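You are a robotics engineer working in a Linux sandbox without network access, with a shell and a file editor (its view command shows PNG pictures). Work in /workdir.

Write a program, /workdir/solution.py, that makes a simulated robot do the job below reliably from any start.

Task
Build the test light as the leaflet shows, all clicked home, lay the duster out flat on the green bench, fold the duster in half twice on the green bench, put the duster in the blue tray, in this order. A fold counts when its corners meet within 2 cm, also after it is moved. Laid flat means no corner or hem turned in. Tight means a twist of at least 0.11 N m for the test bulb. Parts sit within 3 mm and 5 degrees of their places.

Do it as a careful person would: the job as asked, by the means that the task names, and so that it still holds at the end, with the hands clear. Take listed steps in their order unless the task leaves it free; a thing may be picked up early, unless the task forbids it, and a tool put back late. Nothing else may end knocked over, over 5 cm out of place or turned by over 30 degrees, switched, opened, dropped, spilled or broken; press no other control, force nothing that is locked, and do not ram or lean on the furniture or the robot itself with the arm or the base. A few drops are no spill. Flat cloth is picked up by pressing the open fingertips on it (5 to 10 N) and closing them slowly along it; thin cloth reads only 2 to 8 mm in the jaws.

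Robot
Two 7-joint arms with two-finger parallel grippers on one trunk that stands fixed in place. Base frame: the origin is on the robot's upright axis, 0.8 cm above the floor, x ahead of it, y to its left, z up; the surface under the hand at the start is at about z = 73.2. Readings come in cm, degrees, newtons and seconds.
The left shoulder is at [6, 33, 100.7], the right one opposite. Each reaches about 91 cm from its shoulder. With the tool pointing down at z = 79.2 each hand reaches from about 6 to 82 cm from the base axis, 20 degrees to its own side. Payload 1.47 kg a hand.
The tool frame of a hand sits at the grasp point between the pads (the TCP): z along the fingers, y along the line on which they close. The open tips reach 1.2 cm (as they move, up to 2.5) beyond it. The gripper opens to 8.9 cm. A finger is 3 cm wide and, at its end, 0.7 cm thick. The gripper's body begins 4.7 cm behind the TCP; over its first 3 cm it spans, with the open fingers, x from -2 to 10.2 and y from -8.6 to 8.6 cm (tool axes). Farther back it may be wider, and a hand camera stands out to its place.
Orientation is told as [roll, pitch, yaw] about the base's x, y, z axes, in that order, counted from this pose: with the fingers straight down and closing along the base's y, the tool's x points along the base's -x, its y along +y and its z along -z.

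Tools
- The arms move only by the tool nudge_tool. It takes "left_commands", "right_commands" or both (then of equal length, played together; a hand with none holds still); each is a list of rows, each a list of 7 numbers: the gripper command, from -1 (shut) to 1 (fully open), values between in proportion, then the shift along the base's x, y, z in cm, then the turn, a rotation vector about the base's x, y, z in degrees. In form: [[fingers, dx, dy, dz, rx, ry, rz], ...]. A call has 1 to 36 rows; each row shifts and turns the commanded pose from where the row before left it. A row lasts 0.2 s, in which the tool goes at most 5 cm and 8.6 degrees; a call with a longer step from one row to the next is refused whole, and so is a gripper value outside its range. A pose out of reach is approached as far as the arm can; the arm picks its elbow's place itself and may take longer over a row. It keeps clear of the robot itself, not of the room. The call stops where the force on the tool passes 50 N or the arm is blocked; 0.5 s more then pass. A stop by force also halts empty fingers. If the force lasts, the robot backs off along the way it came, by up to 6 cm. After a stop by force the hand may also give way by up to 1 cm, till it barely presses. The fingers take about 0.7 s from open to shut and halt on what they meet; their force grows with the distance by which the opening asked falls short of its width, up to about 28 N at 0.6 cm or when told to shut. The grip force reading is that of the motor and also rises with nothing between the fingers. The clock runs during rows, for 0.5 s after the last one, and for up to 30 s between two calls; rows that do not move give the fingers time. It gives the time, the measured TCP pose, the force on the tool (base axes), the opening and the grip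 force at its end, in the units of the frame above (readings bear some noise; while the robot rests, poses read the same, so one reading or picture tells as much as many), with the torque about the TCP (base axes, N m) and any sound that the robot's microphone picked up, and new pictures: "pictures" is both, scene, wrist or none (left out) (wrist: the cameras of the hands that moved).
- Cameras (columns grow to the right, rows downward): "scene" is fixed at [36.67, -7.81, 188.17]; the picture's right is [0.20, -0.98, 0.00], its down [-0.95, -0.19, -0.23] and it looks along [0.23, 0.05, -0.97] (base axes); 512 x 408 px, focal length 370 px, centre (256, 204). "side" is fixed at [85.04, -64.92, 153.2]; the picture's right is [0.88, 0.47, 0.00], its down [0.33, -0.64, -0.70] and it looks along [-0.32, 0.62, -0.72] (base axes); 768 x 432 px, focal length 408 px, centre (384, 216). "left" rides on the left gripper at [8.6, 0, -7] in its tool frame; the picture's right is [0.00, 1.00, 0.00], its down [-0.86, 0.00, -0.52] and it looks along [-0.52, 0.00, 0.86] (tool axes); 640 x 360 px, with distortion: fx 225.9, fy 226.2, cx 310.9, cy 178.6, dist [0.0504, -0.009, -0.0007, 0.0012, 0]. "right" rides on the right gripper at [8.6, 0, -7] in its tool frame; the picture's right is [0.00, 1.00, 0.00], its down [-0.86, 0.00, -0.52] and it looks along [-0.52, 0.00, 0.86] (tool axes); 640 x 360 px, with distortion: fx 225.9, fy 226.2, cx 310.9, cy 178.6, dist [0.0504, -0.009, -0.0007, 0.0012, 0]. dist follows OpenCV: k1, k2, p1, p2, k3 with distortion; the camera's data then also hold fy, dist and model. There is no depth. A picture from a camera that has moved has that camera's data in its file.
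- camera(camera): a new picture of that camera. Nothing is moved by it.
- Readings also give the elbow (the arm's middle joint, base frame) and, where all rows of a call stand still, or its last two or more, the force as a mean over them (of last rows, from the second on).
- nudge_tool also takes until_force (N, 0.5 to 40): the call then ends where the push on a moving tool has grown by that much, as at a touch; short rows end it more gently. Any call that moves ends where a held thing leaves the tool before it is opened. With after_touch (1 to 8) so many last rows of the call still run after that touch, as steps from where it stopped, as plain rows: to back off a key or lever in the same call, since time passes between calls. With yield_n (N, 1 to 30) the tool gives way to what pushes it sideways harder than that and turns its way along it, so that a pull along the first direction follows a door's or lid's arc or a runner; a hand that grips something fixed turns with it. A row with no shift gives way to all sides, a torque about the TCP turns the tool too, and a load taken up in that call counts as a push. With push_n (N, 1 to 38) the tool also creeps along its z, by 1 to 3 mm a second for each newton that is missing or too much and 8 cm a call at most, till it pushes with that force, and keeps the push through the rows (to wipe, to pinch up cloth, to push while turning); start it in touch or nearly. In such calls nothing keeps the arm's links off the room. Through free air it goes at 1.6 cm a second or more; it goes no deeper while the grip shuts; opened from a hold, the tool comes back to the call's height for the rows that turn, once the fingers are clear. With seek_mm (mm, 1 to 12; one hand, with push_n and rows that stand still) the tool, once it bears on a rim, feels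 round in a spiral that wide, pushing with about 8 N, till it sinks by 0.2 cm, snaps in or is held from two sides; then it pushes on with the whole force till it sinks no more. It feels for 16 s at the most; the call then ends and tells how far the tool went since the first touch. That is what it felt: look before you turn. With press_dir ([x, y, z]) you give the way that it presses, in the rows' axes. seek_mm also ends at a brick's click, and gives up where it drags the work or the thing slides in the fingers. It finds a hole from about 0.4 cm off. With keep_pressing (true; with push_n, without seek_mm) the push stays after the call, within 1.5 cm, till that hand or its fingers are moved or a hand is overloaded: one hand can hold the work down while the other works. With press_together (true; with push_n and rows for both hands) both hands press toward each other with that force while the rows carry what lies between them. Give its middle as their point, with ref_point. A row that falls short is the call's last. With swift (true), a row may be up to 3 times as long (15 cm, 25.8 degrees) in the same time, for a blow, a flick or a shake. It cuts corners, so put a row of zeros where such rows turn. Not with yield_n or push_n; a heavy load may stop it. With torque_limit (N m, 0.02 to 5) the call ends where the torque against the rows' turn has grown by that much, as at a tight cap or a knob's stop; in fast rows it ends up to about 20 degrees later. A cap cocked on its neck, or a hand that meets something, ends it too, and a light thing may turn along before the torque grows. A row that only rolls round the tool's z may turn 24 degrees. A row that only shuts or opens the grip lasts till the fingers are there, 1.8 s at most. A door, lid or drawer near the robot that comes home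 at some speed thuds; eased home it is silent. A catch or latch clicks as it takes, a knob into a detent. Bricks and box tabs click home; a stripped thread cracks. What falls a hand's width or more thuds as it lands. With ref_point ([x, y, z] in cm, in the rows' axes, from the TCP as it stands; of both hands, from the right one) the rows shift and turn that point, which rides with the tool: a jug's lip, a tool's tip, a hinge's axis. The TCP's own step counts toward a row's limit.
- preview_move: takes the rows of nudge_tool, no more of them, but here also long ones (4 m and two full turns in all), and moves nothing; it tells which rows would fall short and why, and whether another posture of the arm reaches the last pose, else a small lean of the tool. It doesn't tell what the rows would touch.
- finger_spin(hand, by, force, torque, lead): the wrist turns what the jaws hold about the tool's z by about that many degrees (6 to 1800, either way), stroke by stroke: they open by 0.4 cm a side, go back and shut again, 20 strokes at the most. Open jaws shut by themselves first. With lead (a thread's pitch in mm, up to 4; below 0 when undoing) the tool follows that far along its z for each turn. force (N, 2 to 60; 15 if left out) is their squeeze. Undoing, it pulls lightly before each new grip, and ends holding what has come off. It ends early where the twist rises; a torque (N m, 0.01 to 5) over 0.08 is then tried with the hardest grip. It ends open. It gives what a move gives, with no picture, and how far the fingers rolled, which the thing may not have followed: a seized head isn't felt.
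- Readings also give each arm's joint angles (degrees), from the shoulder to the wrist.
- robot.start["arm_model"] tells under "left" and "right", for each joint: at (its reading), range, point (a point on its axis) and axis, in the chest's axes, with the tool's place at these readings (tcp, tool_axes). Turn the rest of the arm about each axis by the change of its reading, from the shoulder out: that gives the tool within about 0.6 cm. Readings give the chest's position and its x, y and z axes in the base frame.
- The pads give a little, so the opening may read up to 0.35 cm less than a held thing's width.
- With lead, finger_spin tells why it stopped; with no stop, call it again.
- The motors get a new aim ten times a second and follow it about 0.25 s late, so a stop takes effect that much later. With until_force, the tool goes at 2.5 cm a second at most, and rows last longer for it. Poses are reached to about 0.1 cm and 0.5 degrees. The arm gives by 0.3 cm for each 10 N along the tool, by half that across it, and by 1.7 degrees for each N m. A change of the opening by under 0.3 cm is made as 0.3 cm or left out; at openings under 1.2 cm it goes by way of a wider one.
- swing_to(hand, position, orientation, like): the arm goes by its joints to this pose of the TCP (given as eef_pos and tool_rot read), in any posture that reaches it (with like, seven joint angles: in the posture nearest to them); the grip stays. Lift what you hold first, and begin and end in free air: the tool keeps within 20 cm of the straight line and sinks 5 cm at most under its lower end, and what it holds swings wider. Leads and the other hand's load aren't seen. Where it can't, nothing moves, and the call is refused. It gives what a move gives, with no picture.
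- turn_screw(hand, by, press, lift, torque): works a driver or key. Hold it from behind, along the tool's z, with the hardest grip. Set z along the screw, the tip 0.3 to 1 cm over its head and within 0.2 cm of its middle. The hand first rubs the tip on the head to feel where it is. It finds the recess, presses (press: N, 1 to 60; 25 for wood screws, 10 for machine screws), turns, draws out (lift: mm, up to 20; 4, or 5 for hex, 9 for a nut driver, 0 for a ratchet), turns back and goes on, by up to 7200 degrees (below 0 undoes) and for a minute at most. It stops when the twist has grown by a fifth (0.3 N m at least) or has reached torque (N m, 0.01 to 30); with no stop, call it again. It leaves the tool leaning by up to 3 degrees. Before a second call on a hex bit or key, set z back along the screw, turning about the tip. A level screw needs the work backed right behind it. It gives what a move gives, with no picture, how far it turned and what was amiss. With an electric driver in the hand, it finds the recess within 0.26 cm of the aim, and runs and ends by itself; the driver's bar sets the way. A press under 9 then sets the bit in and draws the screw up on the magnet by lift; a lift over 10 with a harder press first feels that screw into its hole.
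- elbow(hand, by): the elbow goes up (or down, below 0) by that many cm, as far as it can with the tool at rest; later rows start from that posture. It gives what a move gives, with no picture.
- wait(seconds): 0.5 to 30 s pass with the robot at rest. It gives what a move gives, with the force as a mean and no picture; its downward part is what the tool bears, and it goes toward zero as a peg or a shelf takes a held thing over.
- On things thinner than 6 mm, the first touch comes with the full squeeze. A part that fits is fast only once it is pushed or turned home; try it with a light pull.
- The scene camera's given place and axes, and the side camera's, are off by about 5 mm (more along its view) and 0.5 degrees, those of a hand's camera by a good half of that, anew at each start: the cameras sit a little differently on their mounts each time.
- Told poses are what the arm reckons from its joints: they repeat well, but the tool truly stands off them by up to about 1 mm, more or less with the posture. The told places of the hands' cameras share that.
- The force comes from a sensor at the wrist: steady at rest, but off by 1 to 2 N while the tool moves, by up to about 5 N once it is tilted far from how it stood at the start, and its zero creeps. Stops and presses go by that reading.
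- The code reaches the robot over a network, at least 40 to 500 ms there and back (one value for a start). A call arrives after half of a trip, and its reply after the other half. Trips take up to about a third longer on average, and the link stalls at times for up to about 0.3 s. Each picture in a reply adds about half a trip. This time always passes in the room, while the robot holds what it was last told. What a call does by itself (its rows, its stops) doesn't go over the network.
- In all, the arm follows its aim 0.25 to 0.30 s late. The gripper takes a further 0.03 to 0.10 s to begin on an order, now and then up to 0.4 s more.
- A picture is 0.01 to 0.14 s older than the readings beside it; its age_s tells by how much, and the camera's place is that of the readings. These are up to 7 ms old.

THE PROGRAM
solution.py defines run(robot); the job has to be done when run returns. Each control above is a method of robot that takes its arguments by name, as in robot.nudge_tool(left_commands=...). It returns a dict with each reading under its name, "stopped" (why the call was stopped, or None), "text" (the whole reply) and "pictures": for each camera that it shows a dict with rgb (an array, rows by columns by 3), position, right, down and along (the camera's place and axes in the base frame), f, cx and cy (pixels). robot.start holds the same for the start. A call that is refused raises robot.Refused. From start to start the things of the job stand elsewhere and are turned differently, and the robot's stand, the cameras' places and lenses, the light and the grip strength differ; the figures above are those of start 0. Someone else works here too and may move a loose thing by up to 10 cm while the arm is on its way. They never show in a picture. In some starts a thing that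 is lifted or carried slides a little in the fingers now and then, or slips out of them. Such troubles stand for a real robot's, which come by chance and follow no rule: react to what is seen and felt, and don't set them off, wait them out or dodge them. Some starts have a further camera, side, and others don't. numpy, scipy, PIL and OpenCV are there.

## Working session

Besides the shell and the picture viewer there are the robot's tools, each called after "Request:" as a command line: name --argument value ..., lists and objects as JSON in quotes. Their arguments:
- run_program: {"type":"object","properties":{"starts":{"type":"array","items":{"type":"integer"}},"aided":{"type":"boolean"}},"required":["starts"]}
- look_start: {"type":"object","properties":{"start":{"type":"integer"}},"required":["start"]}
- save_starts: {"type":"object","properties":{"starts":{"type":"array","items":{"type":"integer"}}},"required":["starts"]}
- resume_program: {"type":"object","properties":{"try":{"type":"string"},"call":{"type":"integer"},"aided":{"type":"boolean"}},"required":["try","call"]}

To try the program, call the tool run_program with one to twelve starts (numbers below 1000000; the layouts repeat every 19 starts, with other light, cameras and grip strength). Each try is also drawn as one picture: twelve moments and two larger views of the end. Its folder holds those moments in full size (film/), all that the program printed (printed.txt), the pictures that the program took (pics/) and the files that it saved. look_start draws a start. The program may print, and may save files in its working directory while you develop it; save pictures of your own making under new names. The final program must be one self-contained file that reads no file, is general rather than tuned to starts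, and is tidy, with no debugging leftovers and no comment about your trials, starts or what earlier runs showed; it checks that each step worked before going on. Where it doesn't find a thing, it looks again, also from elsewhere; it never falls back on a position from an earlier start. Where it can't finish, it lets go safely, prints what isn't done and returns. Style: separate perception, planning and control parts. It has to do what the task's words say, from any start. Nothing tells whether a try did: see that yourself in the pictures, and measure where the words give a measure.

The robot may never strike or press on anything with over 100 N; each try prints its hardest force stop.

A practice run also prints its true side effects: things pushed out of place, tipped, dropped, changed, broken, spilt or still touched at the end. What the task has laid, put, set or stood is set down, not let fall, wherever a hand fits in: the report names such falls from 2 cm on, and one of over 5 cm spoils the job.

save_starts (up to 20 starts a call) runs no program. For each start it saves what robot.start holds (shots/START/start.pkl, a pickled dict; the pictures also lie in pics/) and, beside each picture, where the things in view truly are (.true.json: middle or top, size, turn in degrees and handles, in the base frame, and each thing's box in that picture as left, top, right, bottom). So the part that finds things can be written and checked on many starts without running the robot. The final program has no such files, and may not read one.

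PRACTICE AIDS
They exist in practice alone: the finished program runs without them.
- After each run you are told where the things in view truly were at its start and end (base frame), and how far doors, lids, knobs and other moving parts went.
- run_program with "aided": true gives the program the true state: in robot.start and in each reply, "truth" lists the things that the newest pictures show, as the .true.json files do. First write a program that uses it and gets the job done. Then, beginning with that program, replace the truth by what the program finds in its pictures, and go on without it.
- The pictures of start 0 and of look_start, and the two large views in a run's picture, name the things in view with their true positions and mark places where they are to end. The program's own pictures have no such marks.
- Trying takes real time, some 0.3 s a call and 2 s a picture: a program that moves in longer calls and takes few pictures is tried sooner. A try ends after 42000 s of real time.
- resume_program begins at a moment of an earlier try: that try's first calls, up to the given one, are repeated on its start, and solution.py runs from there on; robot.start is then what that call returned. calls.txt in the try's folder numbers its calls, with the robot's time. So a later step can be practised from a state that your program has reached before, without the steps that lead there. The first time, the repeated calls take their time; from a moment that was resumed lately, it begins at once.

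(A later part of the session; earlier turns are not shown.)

```bash
cd /workdir && ./last.sh 4 _l
```

```text
 plan l+-10:0/20:10>18 r+0:0/25:10>30 w0 c8
 scoop #18 l 0.16 0.16 y42 z 3.9 3.1
 hem #30 -8. 27. -0.9 -1.2 0.0 -0.8 true -1.4 12.2 -0.0 -0.0 -14.8 -0.0 0.9 0. 0.8 -0.2 0. 0. 
look 72 #48 f1 0.73 v14 1 a0.99 -1.7 26.1 13.4 13.4 27.3 27.7 -6.9 -7.2 -7.1 -7.0 13.4 -13.5 -14.0 13.2 0.7 0.2 -0.0 -0.0
```

View /workdir/m.png

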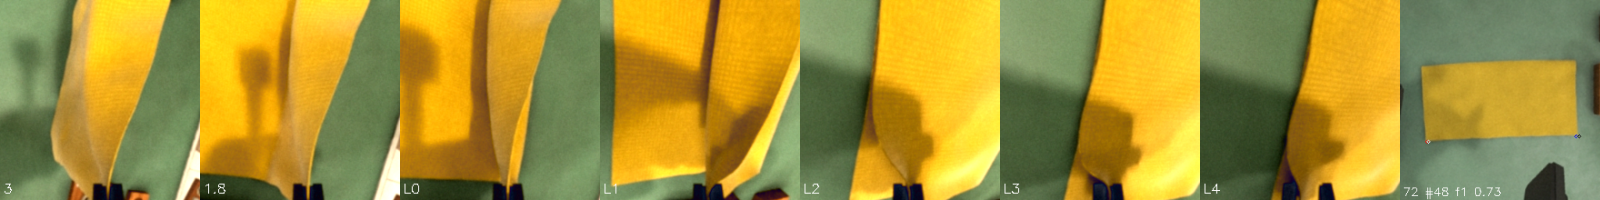

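```bash
cd /workdir && cat > /tmp/e.py <<'E'
import sys; sys.path.insert(0,'/workdir/dev')
from ed import *
sub('55','''        return self.poses(hem, along, [*stations, *((*station, min(self.last_lean, 0), 0) for station in onward)], rolls=[self.roll] * 4)''',
'''        rise = [self.poses(hem, along, [(*station, min(self.last_lean, 0), 0)], toe=TOE * np.sign(self.splay)) for station in onward]
        return np.concatenate([self.poses(hem, along, [*stations], rolls=[self.roll] * 4), *rise])''')
sub('10','TOE = 15','TOE = 22')
E
python /tmp/e.py; sed -i "s/i==3 and peek/i in (1,3) and peek/" dev/z4.py; sed -i "s/i<len(P)-2/i<len(P)-3/" dev/z4.py
./build.sh dev/trace.py dev/x1.py dev/z4.py dev/v.py
```

```text
(no output)
```

Request:
resume_program --try "141_start72" --call 560 --aided true

```text
start 72: the program ran to its end; ended at 1109 s after 52 calls; force stops 0; side effects: none; picture: runs/156_start72/film.png
truly, at the start (base frame, cm): skirt ring middle [40.3, -15.8, 75.3], turned 154.0 degrees; bulb holder middle [47.6, -14.9, 76.4], turned 41.0 degrees; test bulb middle [71.5, -17.4, 76.3], turned -80.0 degrees; switch module middle [42.3, 3.6, 75.5], turned 33.0 degrees; fuse bridge middle [72.3, 3.3, 75.1], turned 74.0 degrees; pilot neon middle [53.0, -0.2, 75.1], turned -151.0 degrees; probe terminal middle [78.1, 6.5, 75.1], turned 135.0 degrees; duster middle [60.0, 13.0, 76.5], its own corners [[52.0, 18.4, 74.4], [55.0, 9.6, 74.5], [57.7, 8.0, 79.2], [62.5, 18.9, 74.4]], 23% lying open; green bench top [68.7, -27.0, 74.4], turned -97.0 degrees; blue tray top [62.6, 47.8, 74.8], turned -97.0 degrees; solder reel middle [53.9, -37.3, 78.7], turned -97.0 degrees; folded beige shorts middle [50.4, -39.4, 76.8], turned -96.0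 degrees; folded beige shorts middle [48.3, -40.7, 75.1], turned -98.0 degrees; red tape middle [46.5, -44.9, 78.6], turned -97.0 degrees
truly, at the end (base frame, cm): skirt ring middle [59.1, -2.0, 79.3], turned -132.0 degrees; bulb holder middle [59.1, -2.0, 78.6], turned 114.0 degrees; test bulb middle [59.1, -2.0, 82.3], turned 77.0 degrees; switch module middle [58.5, -7.6, 77.7], turned -97.0 degrees; fuse bridge middle [59.8, -13.1, 77.7], turned -97.0 degrees; pilot neon middle [56.1, -10.8, 77.6], turned -87.0 degrees; probe terminal middle [55.7, -13.8, 77.8], turned -67.0 degrees; duster middle [59.8, 18.7, 74.5], its own corners [[53.7, 32.4, 74.5], [52.7, 5.4, 74.8], [52.7, 5.1, 74.4], [53.8, 32.4, 74.4]], 50% lying open; green bench top [68.7, -27.0, 74.4], turned -97.0 degrees; blue tray top [62.6, 47.8, 74.8], turned -97.0 degrees; red tape middle [46.5, -44.9, 78.6], turned -97.0 degrees; folded beige shorts middle [50.4, -39.4, 76.8], turned -96.0 degrees; solder reel middle [53.9, -37.3, 78.7], turned -97.0 degrees; folded beige shorts middle [48.3, -40.7, 75.1], turned -98.0 degrees; blue tray middle [62.6, 47.8, 75.8], turned -97.0 degrees; dish middle [71.6, -45.4, 75.5], turned -97.0 degrees
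```

```bash
cd /workdir && ./last.sh 4 _l
```

```text
 plan l+-10:0/20:10>18 r+0:0/25:10>30 w0 c8
 scoop #18 l 0.16 0.16 y42 z 3.9 3.0
 hem #31 -8. 27. -1.4 -1.8 1.0 -1.2 true -2.0 11.8 -0.0 1.0 -15.2 -0.0  1.1 -0. 0.9 -0.4 -0. 0. 
look 72 #48 f1 0.50 v14 1 a1.00 -1.4 25.9 13.4 13.3 27. 27.7 -7.1 -7.0 -7.0 -7.0 13.3 -13.7 -14.0 13.3 0.1 0.4 -0.0 -0.0
```

View /workdir/m.png

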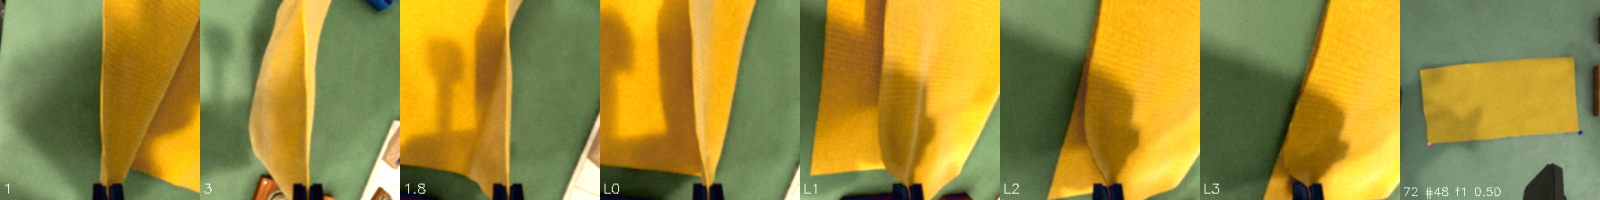

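```bash
cd /workdir && echo "SPLAY=0.01" >> dev/v.py && ./build.sh dev/trace.py dev/x1.py dev/z4.py dev/v.py
```

```text
(no output)
```

Request:
resume_program --try "141_start72" --call 560 --aided true

```text
start 72: the program ran to its end; ended at 1107 s after 52 calls; force stops 0; side effects: none; picture: runs/157_start72/film.png
truly, at the start (base frame, cm): skirt ring middle [40.3, -15.8, 75.3], turned 154.0 degrees; bulb holder middle [47.6, -14.9, 76.4], turned 41.0 degrees; test bulb middle [71.5, -17.4, 76.3], turned -80.0 degrees; switch module middle [42.3, 3.6, 75.5], turned 33.0 degrees; fuse bridge middle [72.3, 3.3, 75.1], turned 74.0 degrees; pilot neon middle [53.0, -0.2, 75.1], turned -151.0 degrees; probe terminal middle [78.1, 6.5, 75.1], turned 135.0 degrees; duster middle [60.0, 13.0, 76.5], its own corners [[52.0, 18.4, 74.4], [55.0, 9.6, 74.5], [57.7, 8.0, 79.2], [62.5, 18.9, 74.4]], 23% lying open; green bench top [68.7, -27.0, 74.4], turned -97.0 degrees; blue tray top [62.6, 47.8, 74.8], turned -97.0 degrees; solder reel middle [53.9, -37.3, 78.7], turned -97.0 degrees; folded beige shorts middle [50.4, -39.4, 76.8], turned -96.0 degrees; folded beige shorts middle [48.3, -40.7, 75.1], turned -98.0 degrees; red tape middle [46.5, -44.9, 78.6], turned -97.0 degrees
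truly, at the end (base frame, cm): skirt ring middle [59.1, -2.0, 79.3], turned -132.0 degrees; bulb holder middle [59.1, -2.0, 78.6], turned 114.0 degrees; test bulb middle [59.1, -2.0, 82.3], turned 77.0 degrees; switch module middle [58.5, -7.6, 77.7], turned -97.0 degrees; fuse bridge middle [59.8, -13.1, 77.7], turned -97.0 degrees; pilot neon middle [56.1, -10.8, 77.6], turned -87.0 degrees; probe terminal middle [55.7, -13.8, 77.8], turned -67.0 degrees; duster middle [61.3, 18.2, 74.5], its own corners [[55.8, 32.2, 75.1], [53.5, 5.6, 74.6], [53.4, 5.0, 74.4], [55.8, 32.0, 74.4]], 50% lying open; green bench top [68.7, -27.0, 74.4], turned -97.0 degrees; blue tray top [62.6, 47.8, 74.8], turned -97.0 degrees; red tape middle [46.5, -44.9, 78.6], turned -97.0 degrees; folded beige shorts middle [50.4, -39.4, 76.8], turned -96.0 degrees; solder reel middle [53.9, -37.3, 78.7], turned -97.0 degrees; folded beige shorts middle [48.3, -40.7, 75.1], turned -98.0 degrees; blue tray middle [62.6, 47.8, 75.8], turned -97.0 degrees; dish middle [71.6, -45.4, 75.5], turned -97.0 degrees
```

```bash
cd /workdir && ./last.sh 4 _l
```

```text
 plan l+-10:0/20:10>18 r+0:0/25:10>30 w0 c8
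 scoop #18 l 0.16 0.16 y42 z 3.7 3.2
 hem #31 -8. 27. 0.6 -1.8 1.9 -1.1 true 0.1 11.8 -0.0 1.7 -15.2 -0.0  0.9 -0. 0.8 -0.2 -0. 0.1
look 72 #48 f1 0.73 v14 1 a0.98  0. 25.6 13.4 13.3 27.3 27.8 -6.9 -7.1 -7.2 -6.9 13.4 -13.3 -13.9 13.2 0.7 0.2 -0.0 -0.0
```

View /workdir/m.png

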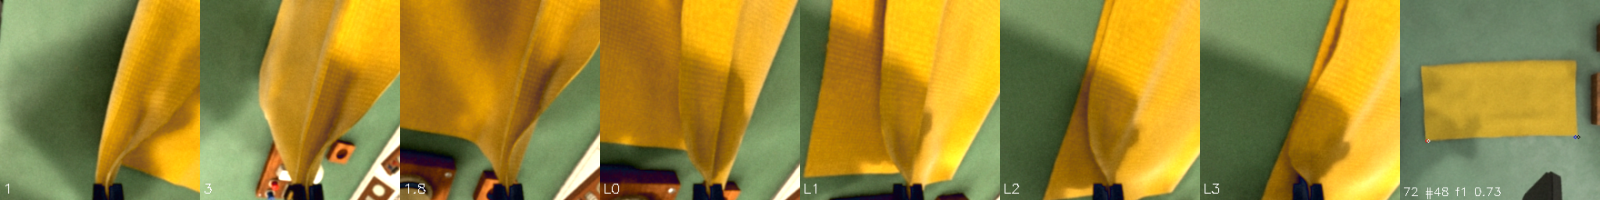

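```bash
cd /workdir && cp /tmp/src_149/*.py src/ && cat > /tmp/e.py <<'E'
import sys; sys.path.insert(0,'/workdir/dev')
from ed import *
sub('55','''    last_lean: float

''','''    last_lean: float
    toe: float = 0

''')
sub('55','''and less of a `lean`.
''','''and less of a `lean`.
    Two hands that draw the hem to the front `toe` it that way, or its slack middle would flop back.
''')
sub('55','(0, 0, 0, 0, 1.3, 3.6, 3.6)','(0, 0, 0, 0, 1.3, 4.2, 4.2)')
sub('55','way_up=1, dipping=0):','way_up=1, dipping=0, toe=0):')
sub('55','attitude(bearing(self.facing * left), roll','attitude(bearing(self.facing * left) + toe, roll')
sub('55','0.9, -1.2, -0.5)','0.9, -1.8, -1.1)')
sub('55','''        return self.poses(hem, along, [*((*station, 0.6 * lean, 0) for station in approach), *stations], way_up)''',
'''        approach = [(*station, 0.6 * lean, 0) for station in approach]
        return self.poses(hem, along, [*approach, *stations], way_up, toe=self.toe * (way_up > 0))''')
sub('55','''                offers = [(*landing[:3]''','''                pair[0].toe, pair[1].toe = -25, 25
                offers = [(*landing[:3]''')
block('80','        spread = self.draw_taut(team)','        offsets = self.find_hem(team, carry, DUSTER_SIDE)','''        team.move(*carry.way[-3:-1], step=4.99)
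        team.move(carry.way[-1], step=1.8)
''')
sub('80','spread + [offsets','[offsets')
block('80','    @staticmethod\n    def draw_taut','    def fold_second','')
E
python /tmp/e.py; python - <<'E'
s=open('/workdir/dev/trace.py').read(); i=s.index('def taut(x,t)'); open('/workdir/dev/trace.py','w').write(s[:i])
E
./build.sh; cat f1.sh dev/fold1.py; ./f1.sh 2>&1 | cut -c1-150; python dev/fold1.py 58 64 50 73 62 | cut -c1-150
```

```text
./build.sh; (python dev/fold1.py 0 1 2 3 4 5 6 7 8 > /tmp/a.txt & python dev/fold1.py 9 10 11 12 13 14 15 16 17 18 > /tmp/b.txt; wait); cat /tmp/a.txt /tmp/b.txt
import sys; sys.path.insert(0,'dev'); from fold0 import *
def ds(c): return '---' if not c else ' '.join('%s%s%d,%d/%d,%d>%d'%(s.hand.side[0],'+-'[s.facing<0],s.roll,s.last_roll,s.lean,s.last_lean,round(np.degrees(np.arctan2(p[:2,2]@c.along,-p[2,2])))) for s,p in zip(c.scoops,c.landing[-2]))+' %.0f,%.0f w%.0f c%.0f'%(*c.hem,bearing(c.along),c.cost)
def real(k):
    C,S=setup(k%19); F=sorted(glob.glob('runs/12[03]_start%d/c*.state'%k)+glob.glob('runs/135_start%d/c*.state'%(k+38))) if k<19 else sorted(glob.glob('runs/*_start%d/c[0-9][0-9][0-9].state'%k))[:1]
    if F:
        d=pickle.load(open(F[-1],'rb')); S.low,S.high,S.clutter,S.tray=d['low'],d['high'],d['clutter'],d['tray']
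        for h,x in zip(C.hands,d['hands']): h.frame=x[0]
    return C,S
if __name__=='__main__':
  for k in map(int,sys.argv[1:]):
    C,S=real(k); t=time.time(); P=FoldPlanner(S,C.hands); o=[ds(P.first_fold(27.4))+' %.0fs'%(time.time()-t)]
    for plan,size in ((P.second_fold,27.2),(lambda e:P.stow(e,3.5),13.6),(lambda e:P.stow(e,-3.5),13.6)):
        t=time.time(); p=P.scooping_place(plan,size); o.append('y%.0f %s %.0fs'%(p[1],ds(plan(p+np.outer((-size/2,size/2),BACK))),time.time()-t))
    print('%2d'%k,' | '.join(o),flush=True)
 0 l+-10,0/20,10>18 r+0,0/25,10>30 -4,27 w0 c9 5s | y22 l-0,0/25,10>30 -1,22 w180 c2 6s | y18 l-0,0/25,10>18 -8,55 w-0 c4 5s | y26 l-0,0/25,10>18 -8,5
 1 l+0,0/25,10>30 r+17,17/15,10>24 -12,27 w0 c14 5s | y34 l+0,0/25,10>30 3,34 w180 c2 4s | y34 l+0,0/25,10>18 3,54 w180 c7 4s | y34 l+0,0/25,10>18 -8,
 2 l+-10,0/20,0>30 r+0,0/25,10>12 -6,27 w-180 c15 6s | y20 l-0,0/25,10>30 3,20 w180 c3 5s | y6 l-0,0/25,10>18 -8,55 w-0 c5 5s | y14 l-0,0/25,10>18 -8,
 3 l+-10,0/20,10>18 r+0,0/25,10>30 -18,29 w0 c13 6s | y28 l-10,0/20,10>24 -9,28 w180 c11 4s | y26 --- 4s | y26 --- 4s
 4 l+-10,0/20,10>30 r+0,0/25,10>30 -7,27 w-180 c9 2s | y24 l-0,0/25,10>30 3,24 w180 c0 5s | y20 l-0,0/25,10>18 -8,55 w-0 c4 5s | y26 l-0,0/25,10>12 -8
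 5 l+-24,0/15,-12>30 r+0,0/25,10>30 -7,27 w-180 c19 2s | y20 r+0,0/25,10>24 3,20 w180 c1 5s | y12 l-0,0/25,10>18 -8,54 w0 c6 3s | y14 l-0,0/25,10>18 -
 6 l+-17,0/15,10>30 r+0,0/25,10>24 -7,27 w-180 c16 5s | y22 l-0,0/25,10>30 3,22 w180 c0 5s | y18 l-0,0/25,10>18 3,54 w180 c6 5s | y24 l-0,0/25,10>12 -
 7 l-17,0/15,-12>30 r-10,0/15,10>18 -7,29 w-180 c36 28s | y20 l-0,0/25,10>30 2,20 w180 c0 4s | y28 l-0,0/25,-12>18 3,55 w180 c12 4s | y24 l-0,0/25,10>
 8 l+-10,0/20,0>30 r+0,0/25,10>12 -7,27 w-180 c16 6s | y20 l-0,0/25,10>30 3,20 w180 c1 6s | y12 l-0,0/25,10>18 3,55 w180 c6 6s | y20 l-0,0/25,10>18 -8
 9 l+0,0/25,10>18 r+0,0/25,10>30 -12,27 w0 c5 4s | y28 l+-10,0/20,10>30 -1,28 w180 c5 6s | y4 l-0,0/25,10>18 -8,55 w0 c4 5s | y12 l-0,0/25,10>18 -8,55
10 l+-10,0/20,10>18 r+0,0/25,10>30 -4,27 w0 c9 4s | y22 l-0,0/25,10>24 3,22 w180 c1 5s | y20 l-0,0/25,10>18 3,55 w180 c6 4s | y26 l-0,0/25,10>18 -9,55
11 l+-10,0/20,10>30 r+0,0/25,10>30 -7,27 w-180 c6 2s | y26 l-0,0/25,10>24 3,26 w180 c1 6s | y24 l-0,0/25,10>18 -8,55 w-0 c4 5s | y26 l-0,0/25,10>18 -8
12 l-24,0/15,-12>30 r-24,0/15,10>12 -7,29 w-180 c49 22s | y20 l-0,0/25,10>30 3,20 w180 c0 4s | y26 l-10,0/20,-12>18 3,55 w180 c12 4s | y22 l-0,0/25,10
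13 l+-10,0/20,10>12 r+0,0/25,10>30 -12,27 w0 c14 5s | y20 l-0,0/25,10>30 3,20 w180 c1 5s | y12 l-0,0/25,10>18 -8,54 w-0 c4 5s | y18 l-0,0/25,10>18 -8,
14 l+-17,0/15,10>30 r+0,0/25,10>30 -7,27 w-180 c10 4s | y30 l-0,0/25,10>24 3,30 w180 c1 5s | y26 l-0,0/25,10>18 3,54 w180 c6 4s | y26 l-0,0/25,10>12 -
15 l+-10,0/20,10>18 r+0,0/25,10>30 -8,27 w0 c8 4s | y20 l-0,0/25,10>24 -1,20 w180 c2 5s | y14 l-0,0/25,10>18 3,55 w180 c6 4s | y20 l-0,0/25,10>18 -9,5
16 l+-17,0/15,-12>12 r+0,0/20,10>30 -8,27 w0 c24 11s | y20 l-10,0/20,-12>30 3,20 w180 c9 5s | y2 l-0,0/25,10>18 3,54 w180 c6 4s | y6 l-0,0/25,10>18 -8
17 l+-10,0/20,10>18 r+0,0/25,10>30 -4,27 w0 c10 5s | y28 l-0,0/25,10>24 3,28 w180 c1 6s | y26 l-0,0/25,10>18 3,55 w180 c6 5s | y26 l-0,0/25,10>18 -9,5
18 l+-10,0/20,10>30 r+0,0/25,10>24 -7,27 w-180 c7 3s | y24 l-0,0/25,10>24 -1,24 w180 c2 6s | y22 l-0,0/25,10>18 3,55 w180 c6 5s | y26 l-0,0/25,10>18 -
58 l-24,0/15,-12>30 r-24,0/15,0>12 -7,27 w-180 c72 4s | y20 r+0,0/25,10>24 -1,20 w180 c2 6s | y6 l-0,0/25,10>18 3,54 w180 c6 4s | y12 l-0,0/25,10>12 -
64 --- 25s | y20 r+0,0/25,10>24 -1,20 w180 c2 5s | y4 l-0,0/25,10>12 -8,54 w0 c26 5s | y12 l-0,0/25,10>12 -8,54 w0 c8 4s
50 l-24,0/15,-12>30 r-24,0/15,10>12 -7,29 w-180 c50 27s | y20 l-0,0/25,10>30 3,20 w180 c0 5s | y26 l-10,0/20,-12>18 3,54 w180 c12 5s | y22 l-0,0/25,10
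73 l+-17,0/15,-12>12 r+0,0/25,10>30 -8,27 w0 c23 13s | y20 l-10,0/20,-12>30 3,20 w180 c9 6s | y2 l-0,0/25,10>18 3,55 w180 c6 5s | y6 l-0,0/25,10>18 -8
62 l+-17,0/15,-12>30 r+0,0/25,10>30 -7,27 w-180 c16 3s | y20 r+0,0/25,10>24 3,20 w180 c1 6s | y12 l-0,0/25,10>18 -8,54 w0 c6 4s | y14 l-0,0/25,10>18 -
```

```bash
cd /workdir && cat src/45_space.py src/40_arm.py; cat > /tmp/t.py <<'E'
import sys; sys.path.insert(0,'dev'); from fold1 import *
C,S=real(64); P=FoldPlanner(S,C.hands); print([h.shoulder.round(1) for h in C.hands],S.low,S.tray[:2,3])
for oh in (1.3,1.45):
  for y in (23.5,27,30.4):
    for inset in (1.7,4.5,7):
        print(oh,y,inset,[(s.facing,s.roll,s.lean,s.last_lean,round(s.cost)) for s in P.scoops(C.hands[0],(P.edge-oh,y),13.7-inset)])
E
python /tmp/t.py
```

```text
class Space:
    """The obstacles on the bench and the wall beside it, and ways for a hand among them."""

    def __init__(self, points, wall):
        self.points, self.wall, self.straight_wrist_cost = points.astype(np.float32), wall, 0
        self.tree = cKDTree(points)

    def clearance(self, poses, opening, load=None):
        """Distance of the gripper and its load (points in the tool frame) from the obstacles, up to 3 cm."""
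        boxes = gripper_boxes(opening).astype(np.float32)
        middles, halves = boxes.mean(1)[:, None], np.diff(boxes, axis=1) / 2
        bulk = np.concatenate([box(*corners) * [1, side, 1] for corners in boxes[2:] for side in (1, -1)])
        gaps = []
        for pose in poses:
            outline = apply(pose, bulk)
            gap = min(3.0, 3 * outline[:, 2].min(), self.wall - 1 - outline[:, 1].max())
            local = (self.points - pose[:3, 3].astype(np.float32)) @ pose[:3, :3].astype(np.float32)
            local[:, 1] = np.abs(local[:, 1])
            local = local[(local[:, 2] < 5.5) & (local[:, 1] < 11.5) & (np.abs(local[:, 0] - 3) < 12)]
            beyond = np.abs(local - middles) - halves
            gap = (length(np.maximum(beyond, 0)) + np.minimum(beyond.max(-1), 0)).min(initial=gap)
            if load is not None:
                carried = apply(pose, load)
                gap = min(gap, carried[:, 2].min(), self.tree.query(carried, distance_upper_bound=3)[0].min())
            gaps.append(gap)
        return np.array(gaps)

    def elbow_room(self, hand, joints):
        """How far the arm's middle joints keep from the wall."""
        return self.wall - apply(inverse(hand.frame), hand.arm.chain(joints)[1][:, 2:6])[..., 1].max(1)

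    def strain(self, hand, poses):
        """A cost for holding each pose: it grows near the arm's limits and is infinite beyond them.

        To get through a straight wrist, an arm throws its elbow out to the side that the fingers point away from.
        """
        poses = np.asarray(poses)
        joints, reached = hand.arm.solve(hand.frame @ poses)
        spare = np.minimum(joints - hand.arm.low, hand.arm.high - joints)
        spare[:, 3] = np.minimum(joints[:, 3] - 33, 183 - joints[:, 3])
        room = self.elbow_room(hand, joints)
        cost = np.sum(np.maximum(30 - spare, 0) ** 2, 1) / 300 + 8 * (room < 12.5) * (13.5 - room)
        leftward = np.sum(heading(hand.outward(poses[:, :3, 3]) + 90) * poses[:, :2, 2], 1)
        is_wall_in_reach = (leftward < 0.02) & (self.wall - hand.shoulder[1] < 45)
        cost += self.straight_wrist_cost * (joints[:, 5] < 4) * np.where(is_wall_in_reach, 8, 1)
        return np.where(reached & (spare[:, 3] > 5) & (room > 11), cost, np.inf)

    def cheapest(self, options, costs, opening, margin, roomy, lowest):
        """Index and cost of the cheapest option (a list of poses) that is clear of everything; a narrow gap costs more."""
        choice = None
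        for index in np.argsort(costs):
            if costs[index] < lowest:
                gap = self.clearance(options[index], opening).min()
                cost = costs[index] + 3 * max(roomy - gap, 0)
                if gap >= margin and cost < lowest:
                    choice, lowest = index, cost
        return choice, lowest

    def best(self, hand, options, costs, opening, margin, roomy=1.0, lowest=np.inf):
        """Index and cost of the cheapest option that the hand reaches clear of everything."""
        options, costs = np.asarray(options), np.asarray(costs, float)
        order, choice = np.argsort(costs), None
        for first in range(0, len(order), 40):
            batch = order[first:first + 40]
            batch = batch[costs[batch] < lowest]
            if not len(batch):
                break
            strains = self.strain(hand, options[batch].reshape(-1, 4, 4)).reshape(len(batch), -1).max(1)
            index, lowest = self.cheapest(options[batch], costs[batch] + strains, opening, margin, roomy, lowest)
            choice = choice if index is None else batch[index]
        return choice, lowest

    def passable(self, hand, postures, opening, margin, load=None):
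        """Whether the hand keeps clear of the obstacles, and the elbow of the wall, in all the postures."""
        if postures is None:
            return False
        room, poses = self.elbow_room(hand, postures), inverse(hand.frame) @ hand.arm.chain(postures)[0]
        return room.min() > min(12, room[0] - 0.3) and self.clearance(poses, opening, load).min() >= margin

    def ways_up(self, hand, pose, joints, opening, load):
        """Poses in free air that the hand gets to from `pose` in a straight line, each with its usual posture."""
        margin = min(1.0, self.clearance([pose], opening, load)[0] - 0.25)
        inward, ways = at_height(-heading(hand.outward(pose[:3, 3])), 0), []
        slants = [0 * inward, 0.3 * inward, -0.3 * inward, (0, -0.4, 0), 0.8 * inward]
        for rise in [0] + [level - pose[2, 3] for level in (9, 12, 15, 19, 23, 28) if level > pose[2, 3] + 1]:
            tops = np.array([shifted(pose, rise * (UP + slant)) for slant in slants])
            for top in tops[self.clearance(tops, opening, load) > 2]:
                postures = hand.arm.follow(joints, hand.frame @ np.array(hand.way(pose, top, 1.5)))
                if self.passable(hand, postures, opening, margin, load):
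                    ways.append((top, postures[-1]))
                    break
        return ways

    def can_swing(self, hand, start, end, load):
        """Whether the way by the joints is clear between two stops, each a pose with its posture."""
        count = int(np.abs(start[1] - end[1]).max() / 7 + length((start[0] - end[0])[:3, 3]) / 3) + 2
        return self.passable(hand, np.linspace(start[1], end[1], count), hand.opening, 2, load)

    def detours(self, hand, goal):
        """Stops in the free air nearer to the shoulder, halfway round to the goal."""
        outwards = np.array([hand.outward(pose[:3, 3]) for pose in (hand.aim, goal)])
        roll = wrap([azimuth_and_lean(pose)[0] for pose in (hand.aim, goal)] - outwards).mean()
        poses = np.array([pose_of(at_height(hand.shoulder[:2] + heading(outward) * reach, 22), attitude(outward + roll))
                          for reach in (48, 40) for outward in (outwards.mean(), *outwards)])
        return [(pose, posture) for pose, posture, reached in zip(poses, *hand.arm.solve(hand.frame @ poses)) if reached]

    def route(self, hand, goal, opening, load, direct):
        """The stops of the lowest clear way to the goal: straight up to the first, swings to the others, and down."""
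        usual, final = hand.arm.solve(hand.frame @ np.array([hand.aim, goal]))[0]
        ups = (self.ways_up(hand, hand.aim, hand.read("joint angles"), hand.opening, load)
               or self.ways_up(hand, hand.aim, usual, hand.opening, load))
        downs = self.ways_up(hand, goal, final, opening, load)
        for stops in sorted(itertools.product(ups, downs), key=lambda stops: sum(pose[2, 3] for pose, _ in stops)):
            if direct and self.can_swing(hand, *stops, load):
                return stops
        for detour in self.detours(hand, goal):
            up, down = (next((end for end in ends if self.can_swing(hand, end, detour, load)), None) for ends in (ups, downs))
            if up and down:
                return up, detour, down
        raise Mishap("there is no clear way for the hand")

    def parking(self, hand):
        """A pose in which the hand is out of the other one's way."""
        poses = np.array([pose_of(at_height(hand.shoulder[:2] + heading(angle) * reach, 25), attitude(angle))
                          for angle in range(-45, 46, 5) for reach in (38, 45)])
        costs = np.abs(poses[:, 1, 3] - (50 if hand.side == "left" else -42)) / 5 + np.maximum(poses[:, 0, 3] + 12, 0) / 8
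        choice, _ = self.best(hand, poses[:, None], costs, FULL_OPENING, 2.5)
        if choice is None:
            raise Mishap("there is no room to park the hand")
        return poses[choice]

    def hides(self, eyes, target):
        """Whether an obstacle stands between each eye and the target."""
        lines = target + unit(eyes - target)[:, None] * np.arange(1.5, 14, 0.5)[:, None]
        return self.tree.query(lines, distance_upper_bound=1)[0].min(1) < 0.9

    def viewpoint(self, hand, points, distance, direction=UP, roll=None):
        """A tool pose from which the camera sees the points, from about that distance and direction."""
        target = np.mean(points, 0)
        outward, camera = hand.outward(target), hand.camera_model()
        unhidden = cv2.erode(camera.unhidden, np.ones((15, 15), np.uint8))
        sights = unit([(x, y, 1) for x in (0, -0.4, 0.4) for y in (-0.2, -0.42, 0.03)]) @ hand.mount[:3, :3].T
        present = wrap(azimuth_and_lean(hand.aim)[0] - outward)
        poses, costs = [], []
        for azimuth in range(-140, 141, 20):
            side, away = heading(outward + azimuth), heading(outward)
            turning = abs(azimuth - present) / 150 if roll is None else abs(azimuth - roll) / 25
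            for lean, sight, far in itertools.product((0 * side, 18 * side, 35 * side, -15 * side, 20 * away, 38 * away),
                                                      sights, (1, 1.25)):
                rotation = attitude(outward + azimuth, lean)
                ray = rotation @ sight
                poses.append(pose_of(target - ray * distance * far - rotation @ hand.mount[:3, 3], rotation))
                costs.append(turning + length(lean) / 70 + 12 * length(ray + unit(direction)) ** 2 + 5 * (far - 1)
                             + abs(sight[1]))
        poses, costs = np.array(poses), np.array(costs)
        seen = camera.sample(unhidden, (np.asarray(points) - poses[:, None, :3, 3]) @ poses[:, :3, :3]).mean(1)
        costs += 3 * self.hides((poses @ hand.mount)[:, :3, 3], target) + 40 * (1 - seen)
        costs[poses[:, 2, 3] < 6] = np.inf
        choice, _ = self.best(hand, poses[:, None], costs, FULL_OPENING, 1.5)
        if choice is None:
            raise Mishap("the hand's camera can't be brought there")
        return poses[choice]


# ======================================================================================
# Planning
# ======================================================================================


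class Arm:
    """Kinematics of one arm in the base frame, for many postures at once."""

    def __init__(self, start, side):
        model, chest = start["arm_model"][side], np.array(start["chest position"])
        self.zero = np.array(model["at"])
        self.low, self.high = np.array(model["range"]).T
        self.points, self.axes = np.array(model["point"]) + chest, unit(model["axis"])
        self.tool = pose_of(np.array(model["tcp"]) + chest, turn(turn_vector(np.array(model["tool_axes"]).T)))
        self.shoulder = self.points[0]

    def chain(self, joints):
        """Tool poses, joint places and joint axes for postures of shape (n, 7)."""
        motion = np.broadcast_to(np.eye(4), (len(joints), 4, 4))
        places, axes = [], []
        for point, axis, angle in zip(self.points, self.axes, (joints - self.zero).T):
            places.append(motion[:, :3, :3] @ point + motion[:, :3, 3])
            axes.append(motion[:, :3, :3] @ axis)
            rotation = turn(angle[:, None] * axis)
            motion = motion @ pose_of(point - rotation @ point, rotation)
        return motion @ self.tool, np.stack(places, 1), np.stack(axes, 1)

    def refine(self, joints, poses, rounds, ease=np.ones(7)):
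        """Moves the postures toward the tool poses, and tells which get there with room to spare."""
        for _ in range(rounds):
            tool, places, axes = self.chain(joints)
            twist = np.radians(turn_vector(poses[:, :3, :3] @ np.swapaxes(tool[:, :3, :3], 1, 2)))
            error = np.concatenate([(poses[:, :3, 3] - tool[:, :3, 3]) / 30, twist], 1)
            rates = np.concatenate([np.cross(axes, tool[:, None, :3, 3] - places) / 30, axes], 2) * ease[:, None]
            normal = rates @ np.swapaxes(rates, 1, 2) + 1e-3 * np.eye(7)
            step = ease * np.degrees(np.linalg.solve(normal, rates @ error[..., None])[..., 0])
            joints = joints + step * np.minimum(1, 20 / (np.abs(step).max(1, keepdims=True) + 1e-9))
        inside = np.all((joints > self.low + 3) & (joints < self.high - 3), 1)
        return joints, inside & (length(error) < 2e-3) & (joints[:, 3] > 24)

    def solve(self, poses):
        """Elbow-up postures for tool poses (n, 4, 4), and which of them are reached."""
        joints = np.tile([0.0, 15, 0, 105, 0, 60, 0], (len(poses), 1))
        wrist = poses[:, :3, 3] - 24 * poses[:, :3, 2]
        joints[:, 0] = bearing(wrist - self.shoulder) * np.sign(self.axes[0, 2])
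        tool, _, axes = self.chain(joints)
        roll = np.swapaxes(tool[:, :3, :3], 1, 2) @ poses[:, :3, :3]
        sense = np.sign(np.sum(axes[:, 6] * tool[:, :3, 2], 1))
        joints[:, 6] = sense * np.degrees(np.arctan2(roll[:, 1, 0] - roll[:, 0, 1], roll[:, 0, 0] + roll[:, 1, 1]))
        return self.refine(joints, poses, 16, np.array([1, 1, 0.5, 1, 1, 1, 1]))

    def follow(self, joints, poses):
        """The postures that the arm passes from `joints` along the poses, or None if it can't follow them."""
        postures = [np.array([joints], float)]
        for pose in poses:
            posture, reached = self.refine(postures[-1], pose[None], 4)
            if not reached[0]:
                return None
            postures.append(posture)
        return np.concatenate(postures)


[array([-37. ,  50.9,  27.4]), array([-49.2, -14. ,  27.4])] [-22.6 -60. ] [-2.5  54.44]
1.3 23.5 1.7 [(-1, 17, 15, -12, 25), (-1, 24, 15, -12, 25)]
1.3 23.5 4.5 [(-1, 17, 15, -12, 9), (-1, 24, 15, -12, 12), (-1, 10, 20, -12, 22), (-1, 0, 25, -12, 24)]
1.3 23.5 7 [(-1, 10, 20, -12, 6), (-1, 17, 15, -12, 9), (-1, 24, 15, -12, 12), (-1, 0, 25, -12, 16)]
1.3 27 1.7 [(-1, 24, 15, -12, 29)]
1.3 27 4.5 [(-1, 24, 15, -12, 26), (-1, 17, 15, -12, 28)]
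1.3 27 7 [(-1, 17, 15, -12, 19), (-1, 24, 15, -12, 22), (-1, 10, 20, -12, 26)]
1.3 30.4 1.7 []
1.3 30.4 4.5 [(-1, 24, 15, -12, 29)]
1.3 30.4 7 [(-1, 24, 15, -12, 28)]
1.45 23.5 1.7 [(-1, 17, 15, -12, 25), (-1, 24, 15, -12, 26)]
1.45 23.5 4.5 [(-1, 17, 15, -12, 10), (-1, 24, 15, -12, 12), (-1, 10, 20, -12, 22)]
1.45 23.5 7 [(-1, 10, 20, -12, 6), (-1, 17, 15, -12, 9), (-1, 24, 15, -12, 12), (-1, 0, 25, -12, 16)]
1.45 27 1.7 [(-1, 24, 15, -12, 30)]
1.45 27 4.5 [(-1, 24, 15, -12, 27), (-1, 17, 15, -12, 28)]
1.45 27 7 [(-1, 17, 15, -12, 19), (-1, 24, 15, -12, 22), (-1, 10, 20, -12, 26)]
1.45 30.4 1.7 []
1.45 30.4 4.5 [(-1, 24, 15, -12, 29)]
1.45 30.4 7 [(-1, 24, 15, -12, 28)]
```

```bash
cd /workdir && cat > /tmp/t.py <<'E'
import sys; sys.path.insert(0,'dev'); from fold1 import *
for k in (64,7):
  C,S=real(k); P=FoldPlanner(S,C.hands); print([h.shoulder.round(1) for h in C.hands],S.low,S.tray[:2,3])
  st=(P.edge-1.45,23.5); d=lambda s:(s.facing,s.roll,s.lean,s.last_lean,round(s.cost))
  for inset in (1.7,4.5):
    L=list(P.scoops(C.hands[0],st,13.7-inset)); R=list(P.scoops(C.hands[1],st,-12))
    print([(d(a),d(b)) for a in L for b in R if keep_apart((a,b))][:4])
    for s in L[:2]:
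        r=s.taking(at_height(st,0),BACK,[(7,4),(12,10)]); print(' ',d(s),P.spaces[s.hand].strain(s.hand,r).round(),P.spaces[s.hand].clearance(r,8.8).round(1),keeps_off_stops(s.hand,r[:,:3,3],bearing(r[:,:3,0])))
E
python /tmp/t.py
```

```text
[array([-37. ,  50.9,  27.4]), array([-49.2, -14. ,  27.4])] [-22.6 -60. ] [-2.5  54.44]
[((-1, 17, 15, -12, 25), (-1, 10, 15, 10, 8)), ((-1, 17, 15, -12, 25), (-1, 24, 15, 10, 9)), ((-1, 24, 15, -12, 26), (-1, 10, 15, 10, 8)), ((-1, 24, 15, -12, 26), (-1, 24, 15, 10, 9))]
  (-1, 17, 15, -12, 25) [ 1.  1.  1. 16. 10. 13. 14. 14. 10.  0.] [3. 3. 3. 3. 3. 3. 3. 3. 3. 3.] True
  (-1, 24, 15, -12, 26) [ 0.  0.  0.  0. 10. 13. 14. 14. 10.  0.] [3.  2.9 3.  3.  3.  3.  3.  3.  3.  3. ] True
[((-1, 17, 15, -12, 10), (-1, 10, 15, 10, 8)), ((-1, 17, 15, -12, 10), (-1, 24, 15, 10, 9)), ((-1, 24, 15, -12, 12), (-1, 10, 15, 10, 8)), ((-1, 24, 15, -12, 12), (-1, 24, 15, 10, 9))]
  (-1, 17, 15, -12, 10) [0. 0. 0. 0. 0. 1. 1. 1. 0. 0.] [3. 3. 3. 3. 3. 3. 3. 3. 3. 3.] True
  (-1, 24, 15, -12, 12) [0. 0. 0. 0. 0. 1. 1. 1. 0. 0.] [3.  2.9 3.  3.  3.  3.  3.  3.  3.  3. ] True
[array([-37.2,  50.5,  26.8]), array([-49.1, -14. ,  27. ])] [-22.8 -60. ] [-2.86 55.19]
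[((-1, 17, 15, -12, 10), (-1, 10, 15, 10, 8)), ((-1, 17, 15, -12, 10), (-1, 17, 15, 10, 11)), ((-1, 24, 15, -12, 13), (-1, 10, 15, 10, 8)), ((-1, 24, 15, -12, 13), (-1, 17, 15, 10, 11))]
  (-1, 17, 15, -12, 10) [1. 1. 1. 1. 1. 1. 1. 1. 0. 0.] [3. 3. 3. 3. 3. 3. 3. 3. 3. 3.] True
  (-1, 24, 15, -12, 13) [0. 0. 0. 0. 1. 1. 1. 1. 0. 0.] [3.  2.9 3.  3.  3.  3.  3.  3.  3.  3. ] True
[((-1, 10, 20, -12, 6), (-1, 10, 15, 10, 8)), ((-1, 10, 20, -12, 6), (-1, 17, 15, 10, 11)), ((-1, 17, 15, -12, 10), (-1, 10, 15, 10, 8)), ((-1, 17, 15, -12, 10), (-1, 17, 15, 10, 11))]
  (-1, 10, 20, -12, 6) [1. 1. 1. 1. 1. 1. 1. 1. 0. 0.] [3.  0.8 3.  3.  3.  3.  3.  3.  3.  3. ] True
  (-1, 17, 15, -12, 10) [0. 0. 0. 0. 1. 1. 1. 1. 0. 0.] [3. 3. 3. 3. 3. 3. 3. 3. 3. 3.] True
```

```bash
cd /workdir && cat > /tmp/t.py <<'E'
import sys; sys.path.insert(0,'dev'); from fold1 import *
np.set_printoptions(linewidth=200,suppress=True)
C,S=real(64); P=FoldPlanner(S,C.hands)
st=(P.edge-1.45,23.5)
hang=25.2; approach = np.array([(0, 2.8), (0, 1.5), (4, -0.8), (8, -3.7), (15.5, -12.5)]) + (-HEM_RUN, hang)
L=list(P.scoops(C.hands[0],st,12))[0]; R=[s for s in P.scoops(C.hands[1],st,-12) if s.facing<0][0]
for y in (26.5,28.5):
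 for depth in (10,13,16):
  for s in (L,R):
    hem=at_height(np.array([P.edge+depth-1+6.85,y]),0); o=[]
    for lean in (30,18,6):
        r=s.landing(hem,-BACK,-1,lean,approach); c=P.spaces[s.hand].strain(s.hand,r); g=[P.spaces[s.hand].clearance(r,w) for w in (3.6,4.2)]
        o.append('%.0f@%d %.1f/%.1f@%d'%(c.max(),c.argmax(),g[0].min(),g[1].min(),g[1].argmin()))
    print(y,depth,s.hand.side[0],'room %.1f'%P.room(np.array([P.edge+depth-1,y]),(15.7,27.4)),o)
E
python /tmp/t.py; grep -n "def gripper_boxes" -A16 src/10_models.py
```

```text
26.5 10 l room 4.0 ['inf@4 3.0/3.0@8', 'inf@3 3.0/3.0@0', 'inf@3 3.0/3.0@0']
26.5 10 r room 4.0 ['0@0 -1.4/-1.4@10', '0@0 0.0/0.0@10', '0@0 2.0/2.0@10']
26.5 13 l room 3.8 ['17@4 3.0/3.0@8', 'inf@4 3.0/3.0@0', 'inf@3 3.0/3.0@0']
26.5 13 r room 3.8 ['1@0 -1.4/-1.4@9', '0@0 -1.4/-1.4@9', '0@0 -0.8/-0.8@10']
26.5 16 l room 3.8 ['0@0 3.0/3.0@8', '19@4 3.0/3.0@0', 'inf@4 3.0/3.0@0']
26.5 16 r room 3.8 ['inf@0 -1.4/-1.4@8', '0@0 -1.4/-1.4@8', '0@0 -1.4/-1.4@9']
28.5 10 l room 2.6 ['inf@4 1.6/1.6@8', 'inf@4 2.4/2.4@7', 'inf@3 2.4/2.4@7']
28.5 10 r room 2.6 ['0@0 -1.4/-1.4@10', '0@0 0.0/0.0@10', '0@0 2.0/2.0@10']
28.5 13 l room 2.6 ['13@4 1.6/1.6@8', 'inf@4 2.4/2.4@7', 'inf@4 2.4/2.4@7']
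28.5 13 r room 2.6 ['1@0 -1.4/-1.4@9', '0@0 -1.4/-1.4@9', '0@0 -0.8/-0.8@10']
28.5 16 l room 2.6 ['0@0 1.7/1.7@8', '15@4 2.4/2.4@7', 'inf@4 2.4/2.4@7']
28.5 16 r room 2.6 ['inf@0 -1.3/-1.3@8', '1@0 -1.4/-1.4@8', '0@0 -1.4/-1.4@10']
39:def gripper_boxes(opening):
40-    """Low and high corners of boxes round one half of the gripper; the other half is mirrored in y."""
41-    tip, pad = tip_reach(opening), opening / 2
42-    return np.array([[(-PAD_HALF_WIDTH, pad, tip - 4), (PAD_HALF_WIDTH, pad + 0.68, tip)],
43-                     [(-0.9, pad, tip - 4), (0.9, pad + 1.25, tip - 0.85)],
44-                     [(-1.4, pad, tip - 5.2), (1.4, pad + 2.4, tip - 3.9)],
45-                     [(-1.3, 0.6 * pad, -8.5), (1.3, min(pad + 4.9, 8.6), tip - 5.2)],
46-                     [(-3.4, -1, -26), (3.4, 5.1, -4.3)],
47-                     [(-6, -1, -26), (5, 3.5, -7.4)],
48-                     [(5, -1, -12), (11.8, 1.9, -6)]])
49-
50-
51-def box(low, high):
52-    return np.array(list(itertools.product(*zip(low, high))), float)
53-
54-
55-def slab(size_x, size_y, bottom, top):
```

```bash
cd /workdir && cat > /tmp/e.py <<'E'
import sys; sys.path.insert(0,'/workdir/dev')
from ed import *
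sub('55','''    Two hands that draw the hem to the front `toe` it that way, or its slack middle would flop back.
''','''    Two hands `toe` the hem the way that it is to fall, or its slack middle may flop back.
''')
block('55','    def landing(self, hem, along','    def pressing(','''    def landing(self, hem, along, way_up, lean, toe=0, approach=()):
        """The poses that come through the runs and heights, lay the hem down and slip out from under it."""
        runs, heights = (8.3, 4.3, 2.3, 2.1, 0.9, -1.8, -1.1), (8.8, 5, 2.5, 1, 1, 1, 7)
        stations = zip(runs, heights, [0.8 * lean] + [lean] * 5 + [0.7 * lean], self.RELEASE)
        return self.poses(hem, along, [*((*station, 0.6 * lean, 0) for station in approach), *stations], way_up, toe=toe * way_up)

    def landings(self, hem, along, way_up, approach=()):
        """Landings that differ in lean and toe, and their costs. A hem that is to fall to the back can do without toe."""
        styles = list(itertools.product((30, 24, 18, 12, 6), {self.toe, 0}))
        costs = [(30 - lean) ** 2 / 50 + (toe != self.toe) * (15 if way_up > 0 else 1) for lean, toe in styles]
        return [self.landing(hem, along, way_up, *style, approach) for style in styles], np.array(costs)

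''')
sub('55','''    LEANS = np.array([30, 24, 18, 12, 6])
    LEAN_COSTS = (30 - LEANS) ** 2 / 50

''','')
sub('55','falls = [scoop.landing(hem, way, way_up, lean, approach) for lean in self.LEANS]','falls, costs = scoop.landings(hem, way, way_up, approach)')
sub('55','cost + self.LEAN_COSTS, Scoop','cost + costs, Scoop')
block('55','        shares, paths = np.array([1, 0.75','        return np.stack(paths, 1)','''        shares, paths = np.array([1, 0.75, 0.5, 0]), []
        for scoop, offset in zip(carry.scoops, offsets):
            options, costs = zip(*(scoop.landings(at_height(carry.hem + share * offset, 0), carry.along, carry.way_up) for share in shares))
            costs = costs + 20 * (1 - shares[:, None]) * length(offset)
            paths.append(self.best(scoop.hand, np.concatenate(options), costs.ravel(), Scoop.RELEASE[-1])[0])
''')
E
python /tmp/e.py; sed -i 's/for plan,size in (\(.*\)):$/for plan,size in (\1)[:int(os.environ.get("N",3))]:/; 1s/^/import os; /' dev/fold1.py; export N=0; ./f1.sh; python dev/fold1.py 58 64 50 73 62
```

```text
 0 l+-10,0/20,10>18 r+0,0/25,10>30 -4,27 w0 c9 8s
 1 l+0,0/25,10>30 r+17,17/15,10>24 -12,27 w0 c14 8s
 2 l+-10,0/20,0>30 r+0,0/25,10>12 -6,27 w-180 c15 11s
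 3 l+-10,0/20,10>18 r+0,0/25,10>30 -18,29 w0 c13 10s
 4 l+-10,0/20,10>30 r+0,0/25,10>24 -7,27 w-180 c9 3s
 5 l+-24,0/15,-12>30 r+0,0/25,10>24 -7,27 w-180 c19 3s
 6 l+-17,0/15,10>30 r+0,0/25,10>24 -7,27 w-180 c15 6s
 7 l-17,0/15,-12>30 r-10,0/15,10>30 -7,29 w-180 c29 17s
 8 l+-10,0/20,0>30 r+0,0/25,10>12 -7,27 w-180 c16 9s
 9 l+0,0/25,10>18 r+0,0/25,10>30 -12,27 w0 c5 7s
10 l+-10,0/20,10>18 r+0,0/25,10>30 -4,27 w0 c9 8s
11 l+-10,0/20,10>30 r+0,0/25,10>24 -7,27 w-180 c6 2s
12 l-24,0/15,-12>30 r-24,0/15,10>18 -4,27 w-180 c29 15s
13 l+-10,0/20,10>12 r+0,0/25,10>30 -12,27 w0 c14 9s
14 l+-17,0/15,10>30 r+0,0/25,10>24 -7,27 w-180 c10 4s
15 l+-10,0/20,10>18 r+0,0/25,10>30 -8,27 w0 c8 6s
16 l+-17,0/15,-12>12 r+0,0/20,10>30 -8,27 w0 c24 18s
17 l+-10,0/20,10>18 r+0,0/25,10>30 -4,27 w0 c10 8s
18 l+-10,0/20,10>30 r+0,0/25,10>24 -7,27 w-180 c6 2s
58 l-24,0/15,-12>30 r-24,0/15,0>30 -7,27 w-180 c64 3s
64 l-17,0/15,-12>30 r-24,0/15,10>12 -1,29 w-180 c50 31s
50 l-24,0/15,-12>30 r-24,0/15,10>18 -4,27 w-180 c31 15s
73 l+-17,0/15,-12>12 r+0,0/25,10>30 -8,27 w0 c23 18s
62 l+-17,0/15,-12>30 r+0,0/25,10>24 -7,27 w-180 c16 4s
```

```bash
cd /workdir && cat > /tmp/t.py <<'E'
import sys; sys.path.insert(0,'dev'); from fold1 import *
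np.set_printoptions(linewidth=200,suppress=True)
C,S=real(3); P=FoldPlanner(S,C.hands); h=C.hands[0]; print(h.shoulder,S.tray[:2,3],S.high)
s=list(P.scoops(h,(P.edge-2,26),3))[:2]
for s in s:
  for way in heading(np.array([0,90,270,180])):
    for lean in (30,18,6):
        r=s.landing(at_height(S.tray[:2,3]-5.55*way,.4),way,1,lean,0,[(13.7,17),(13.7,13)]); print(s.facing,way.round(),lean,P.spaces[h].strain(h,r).round(),P.spaces[h].clearance(r,4.2).min().round(1)) if way[0]>.5 or lean==18 else 0
E
python /tmp/t.py; ls -d runs/*_start{3,22,41,60,79} | tail -5
```

```text
[-68.64  33.37  26.52] [-2.4 55. ] [50.5 69. ]
-1 [1. 0.] 30 [inf  2.  0.  0.  0.  0.  0.  0.  0.] -0.0
-1 [1. 0.] 18 [inf inf  0.  0.  0.  0.  0.  0.  0.] 0.4
-1 [1. 0.] 6 [inf inf  2.  0.  0.  0.  0.  0.  0.] 0.8
-1 [0. 1.] 18 [0. 0. 0. 0. 0. 0. 0. 0. 0.] -1.5
-1 [-0. -1.] 18 [inf inf inf inf inf inf inf inf inf] -6.5
-1 [-1.  0.] 18 [ 0.  0. inf inf inf inf inf inf inf] 0.4
1 [1. 0.] 30 [inf  2.  0.  0.  0.  0.  0.  0.  0.] -2.3
1 [1. 0.] 18 [inf inf  0.  0.  0.  0.  0.  0.  0.] -2.3
1 [1. 0.] 6 [inf inf  2.  0.  0.  0.  0.  0.  0.] -2.3
1 [0. 1.] 18 [ 1.  1.  2. inf inf inf inf inf inf] -1.5
1 [-0. -1.] 18 [inf inf inf inf inf inf inf inf inf] -6.5
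1 [-1.  0.] 18 [ 0.  0. inf inf inf inf inf inf inf] 0.4
runs/070_start3
runs/071_start3
runs/120_start3
runs/123_start3
runs/141_start60ls: cannot access 'runs/*_start22': No such file or directory
ls: cannot access 'runs/*_start41': No such file or directory
ls: cannot access 'runs/*_start79': No such file or directory
```

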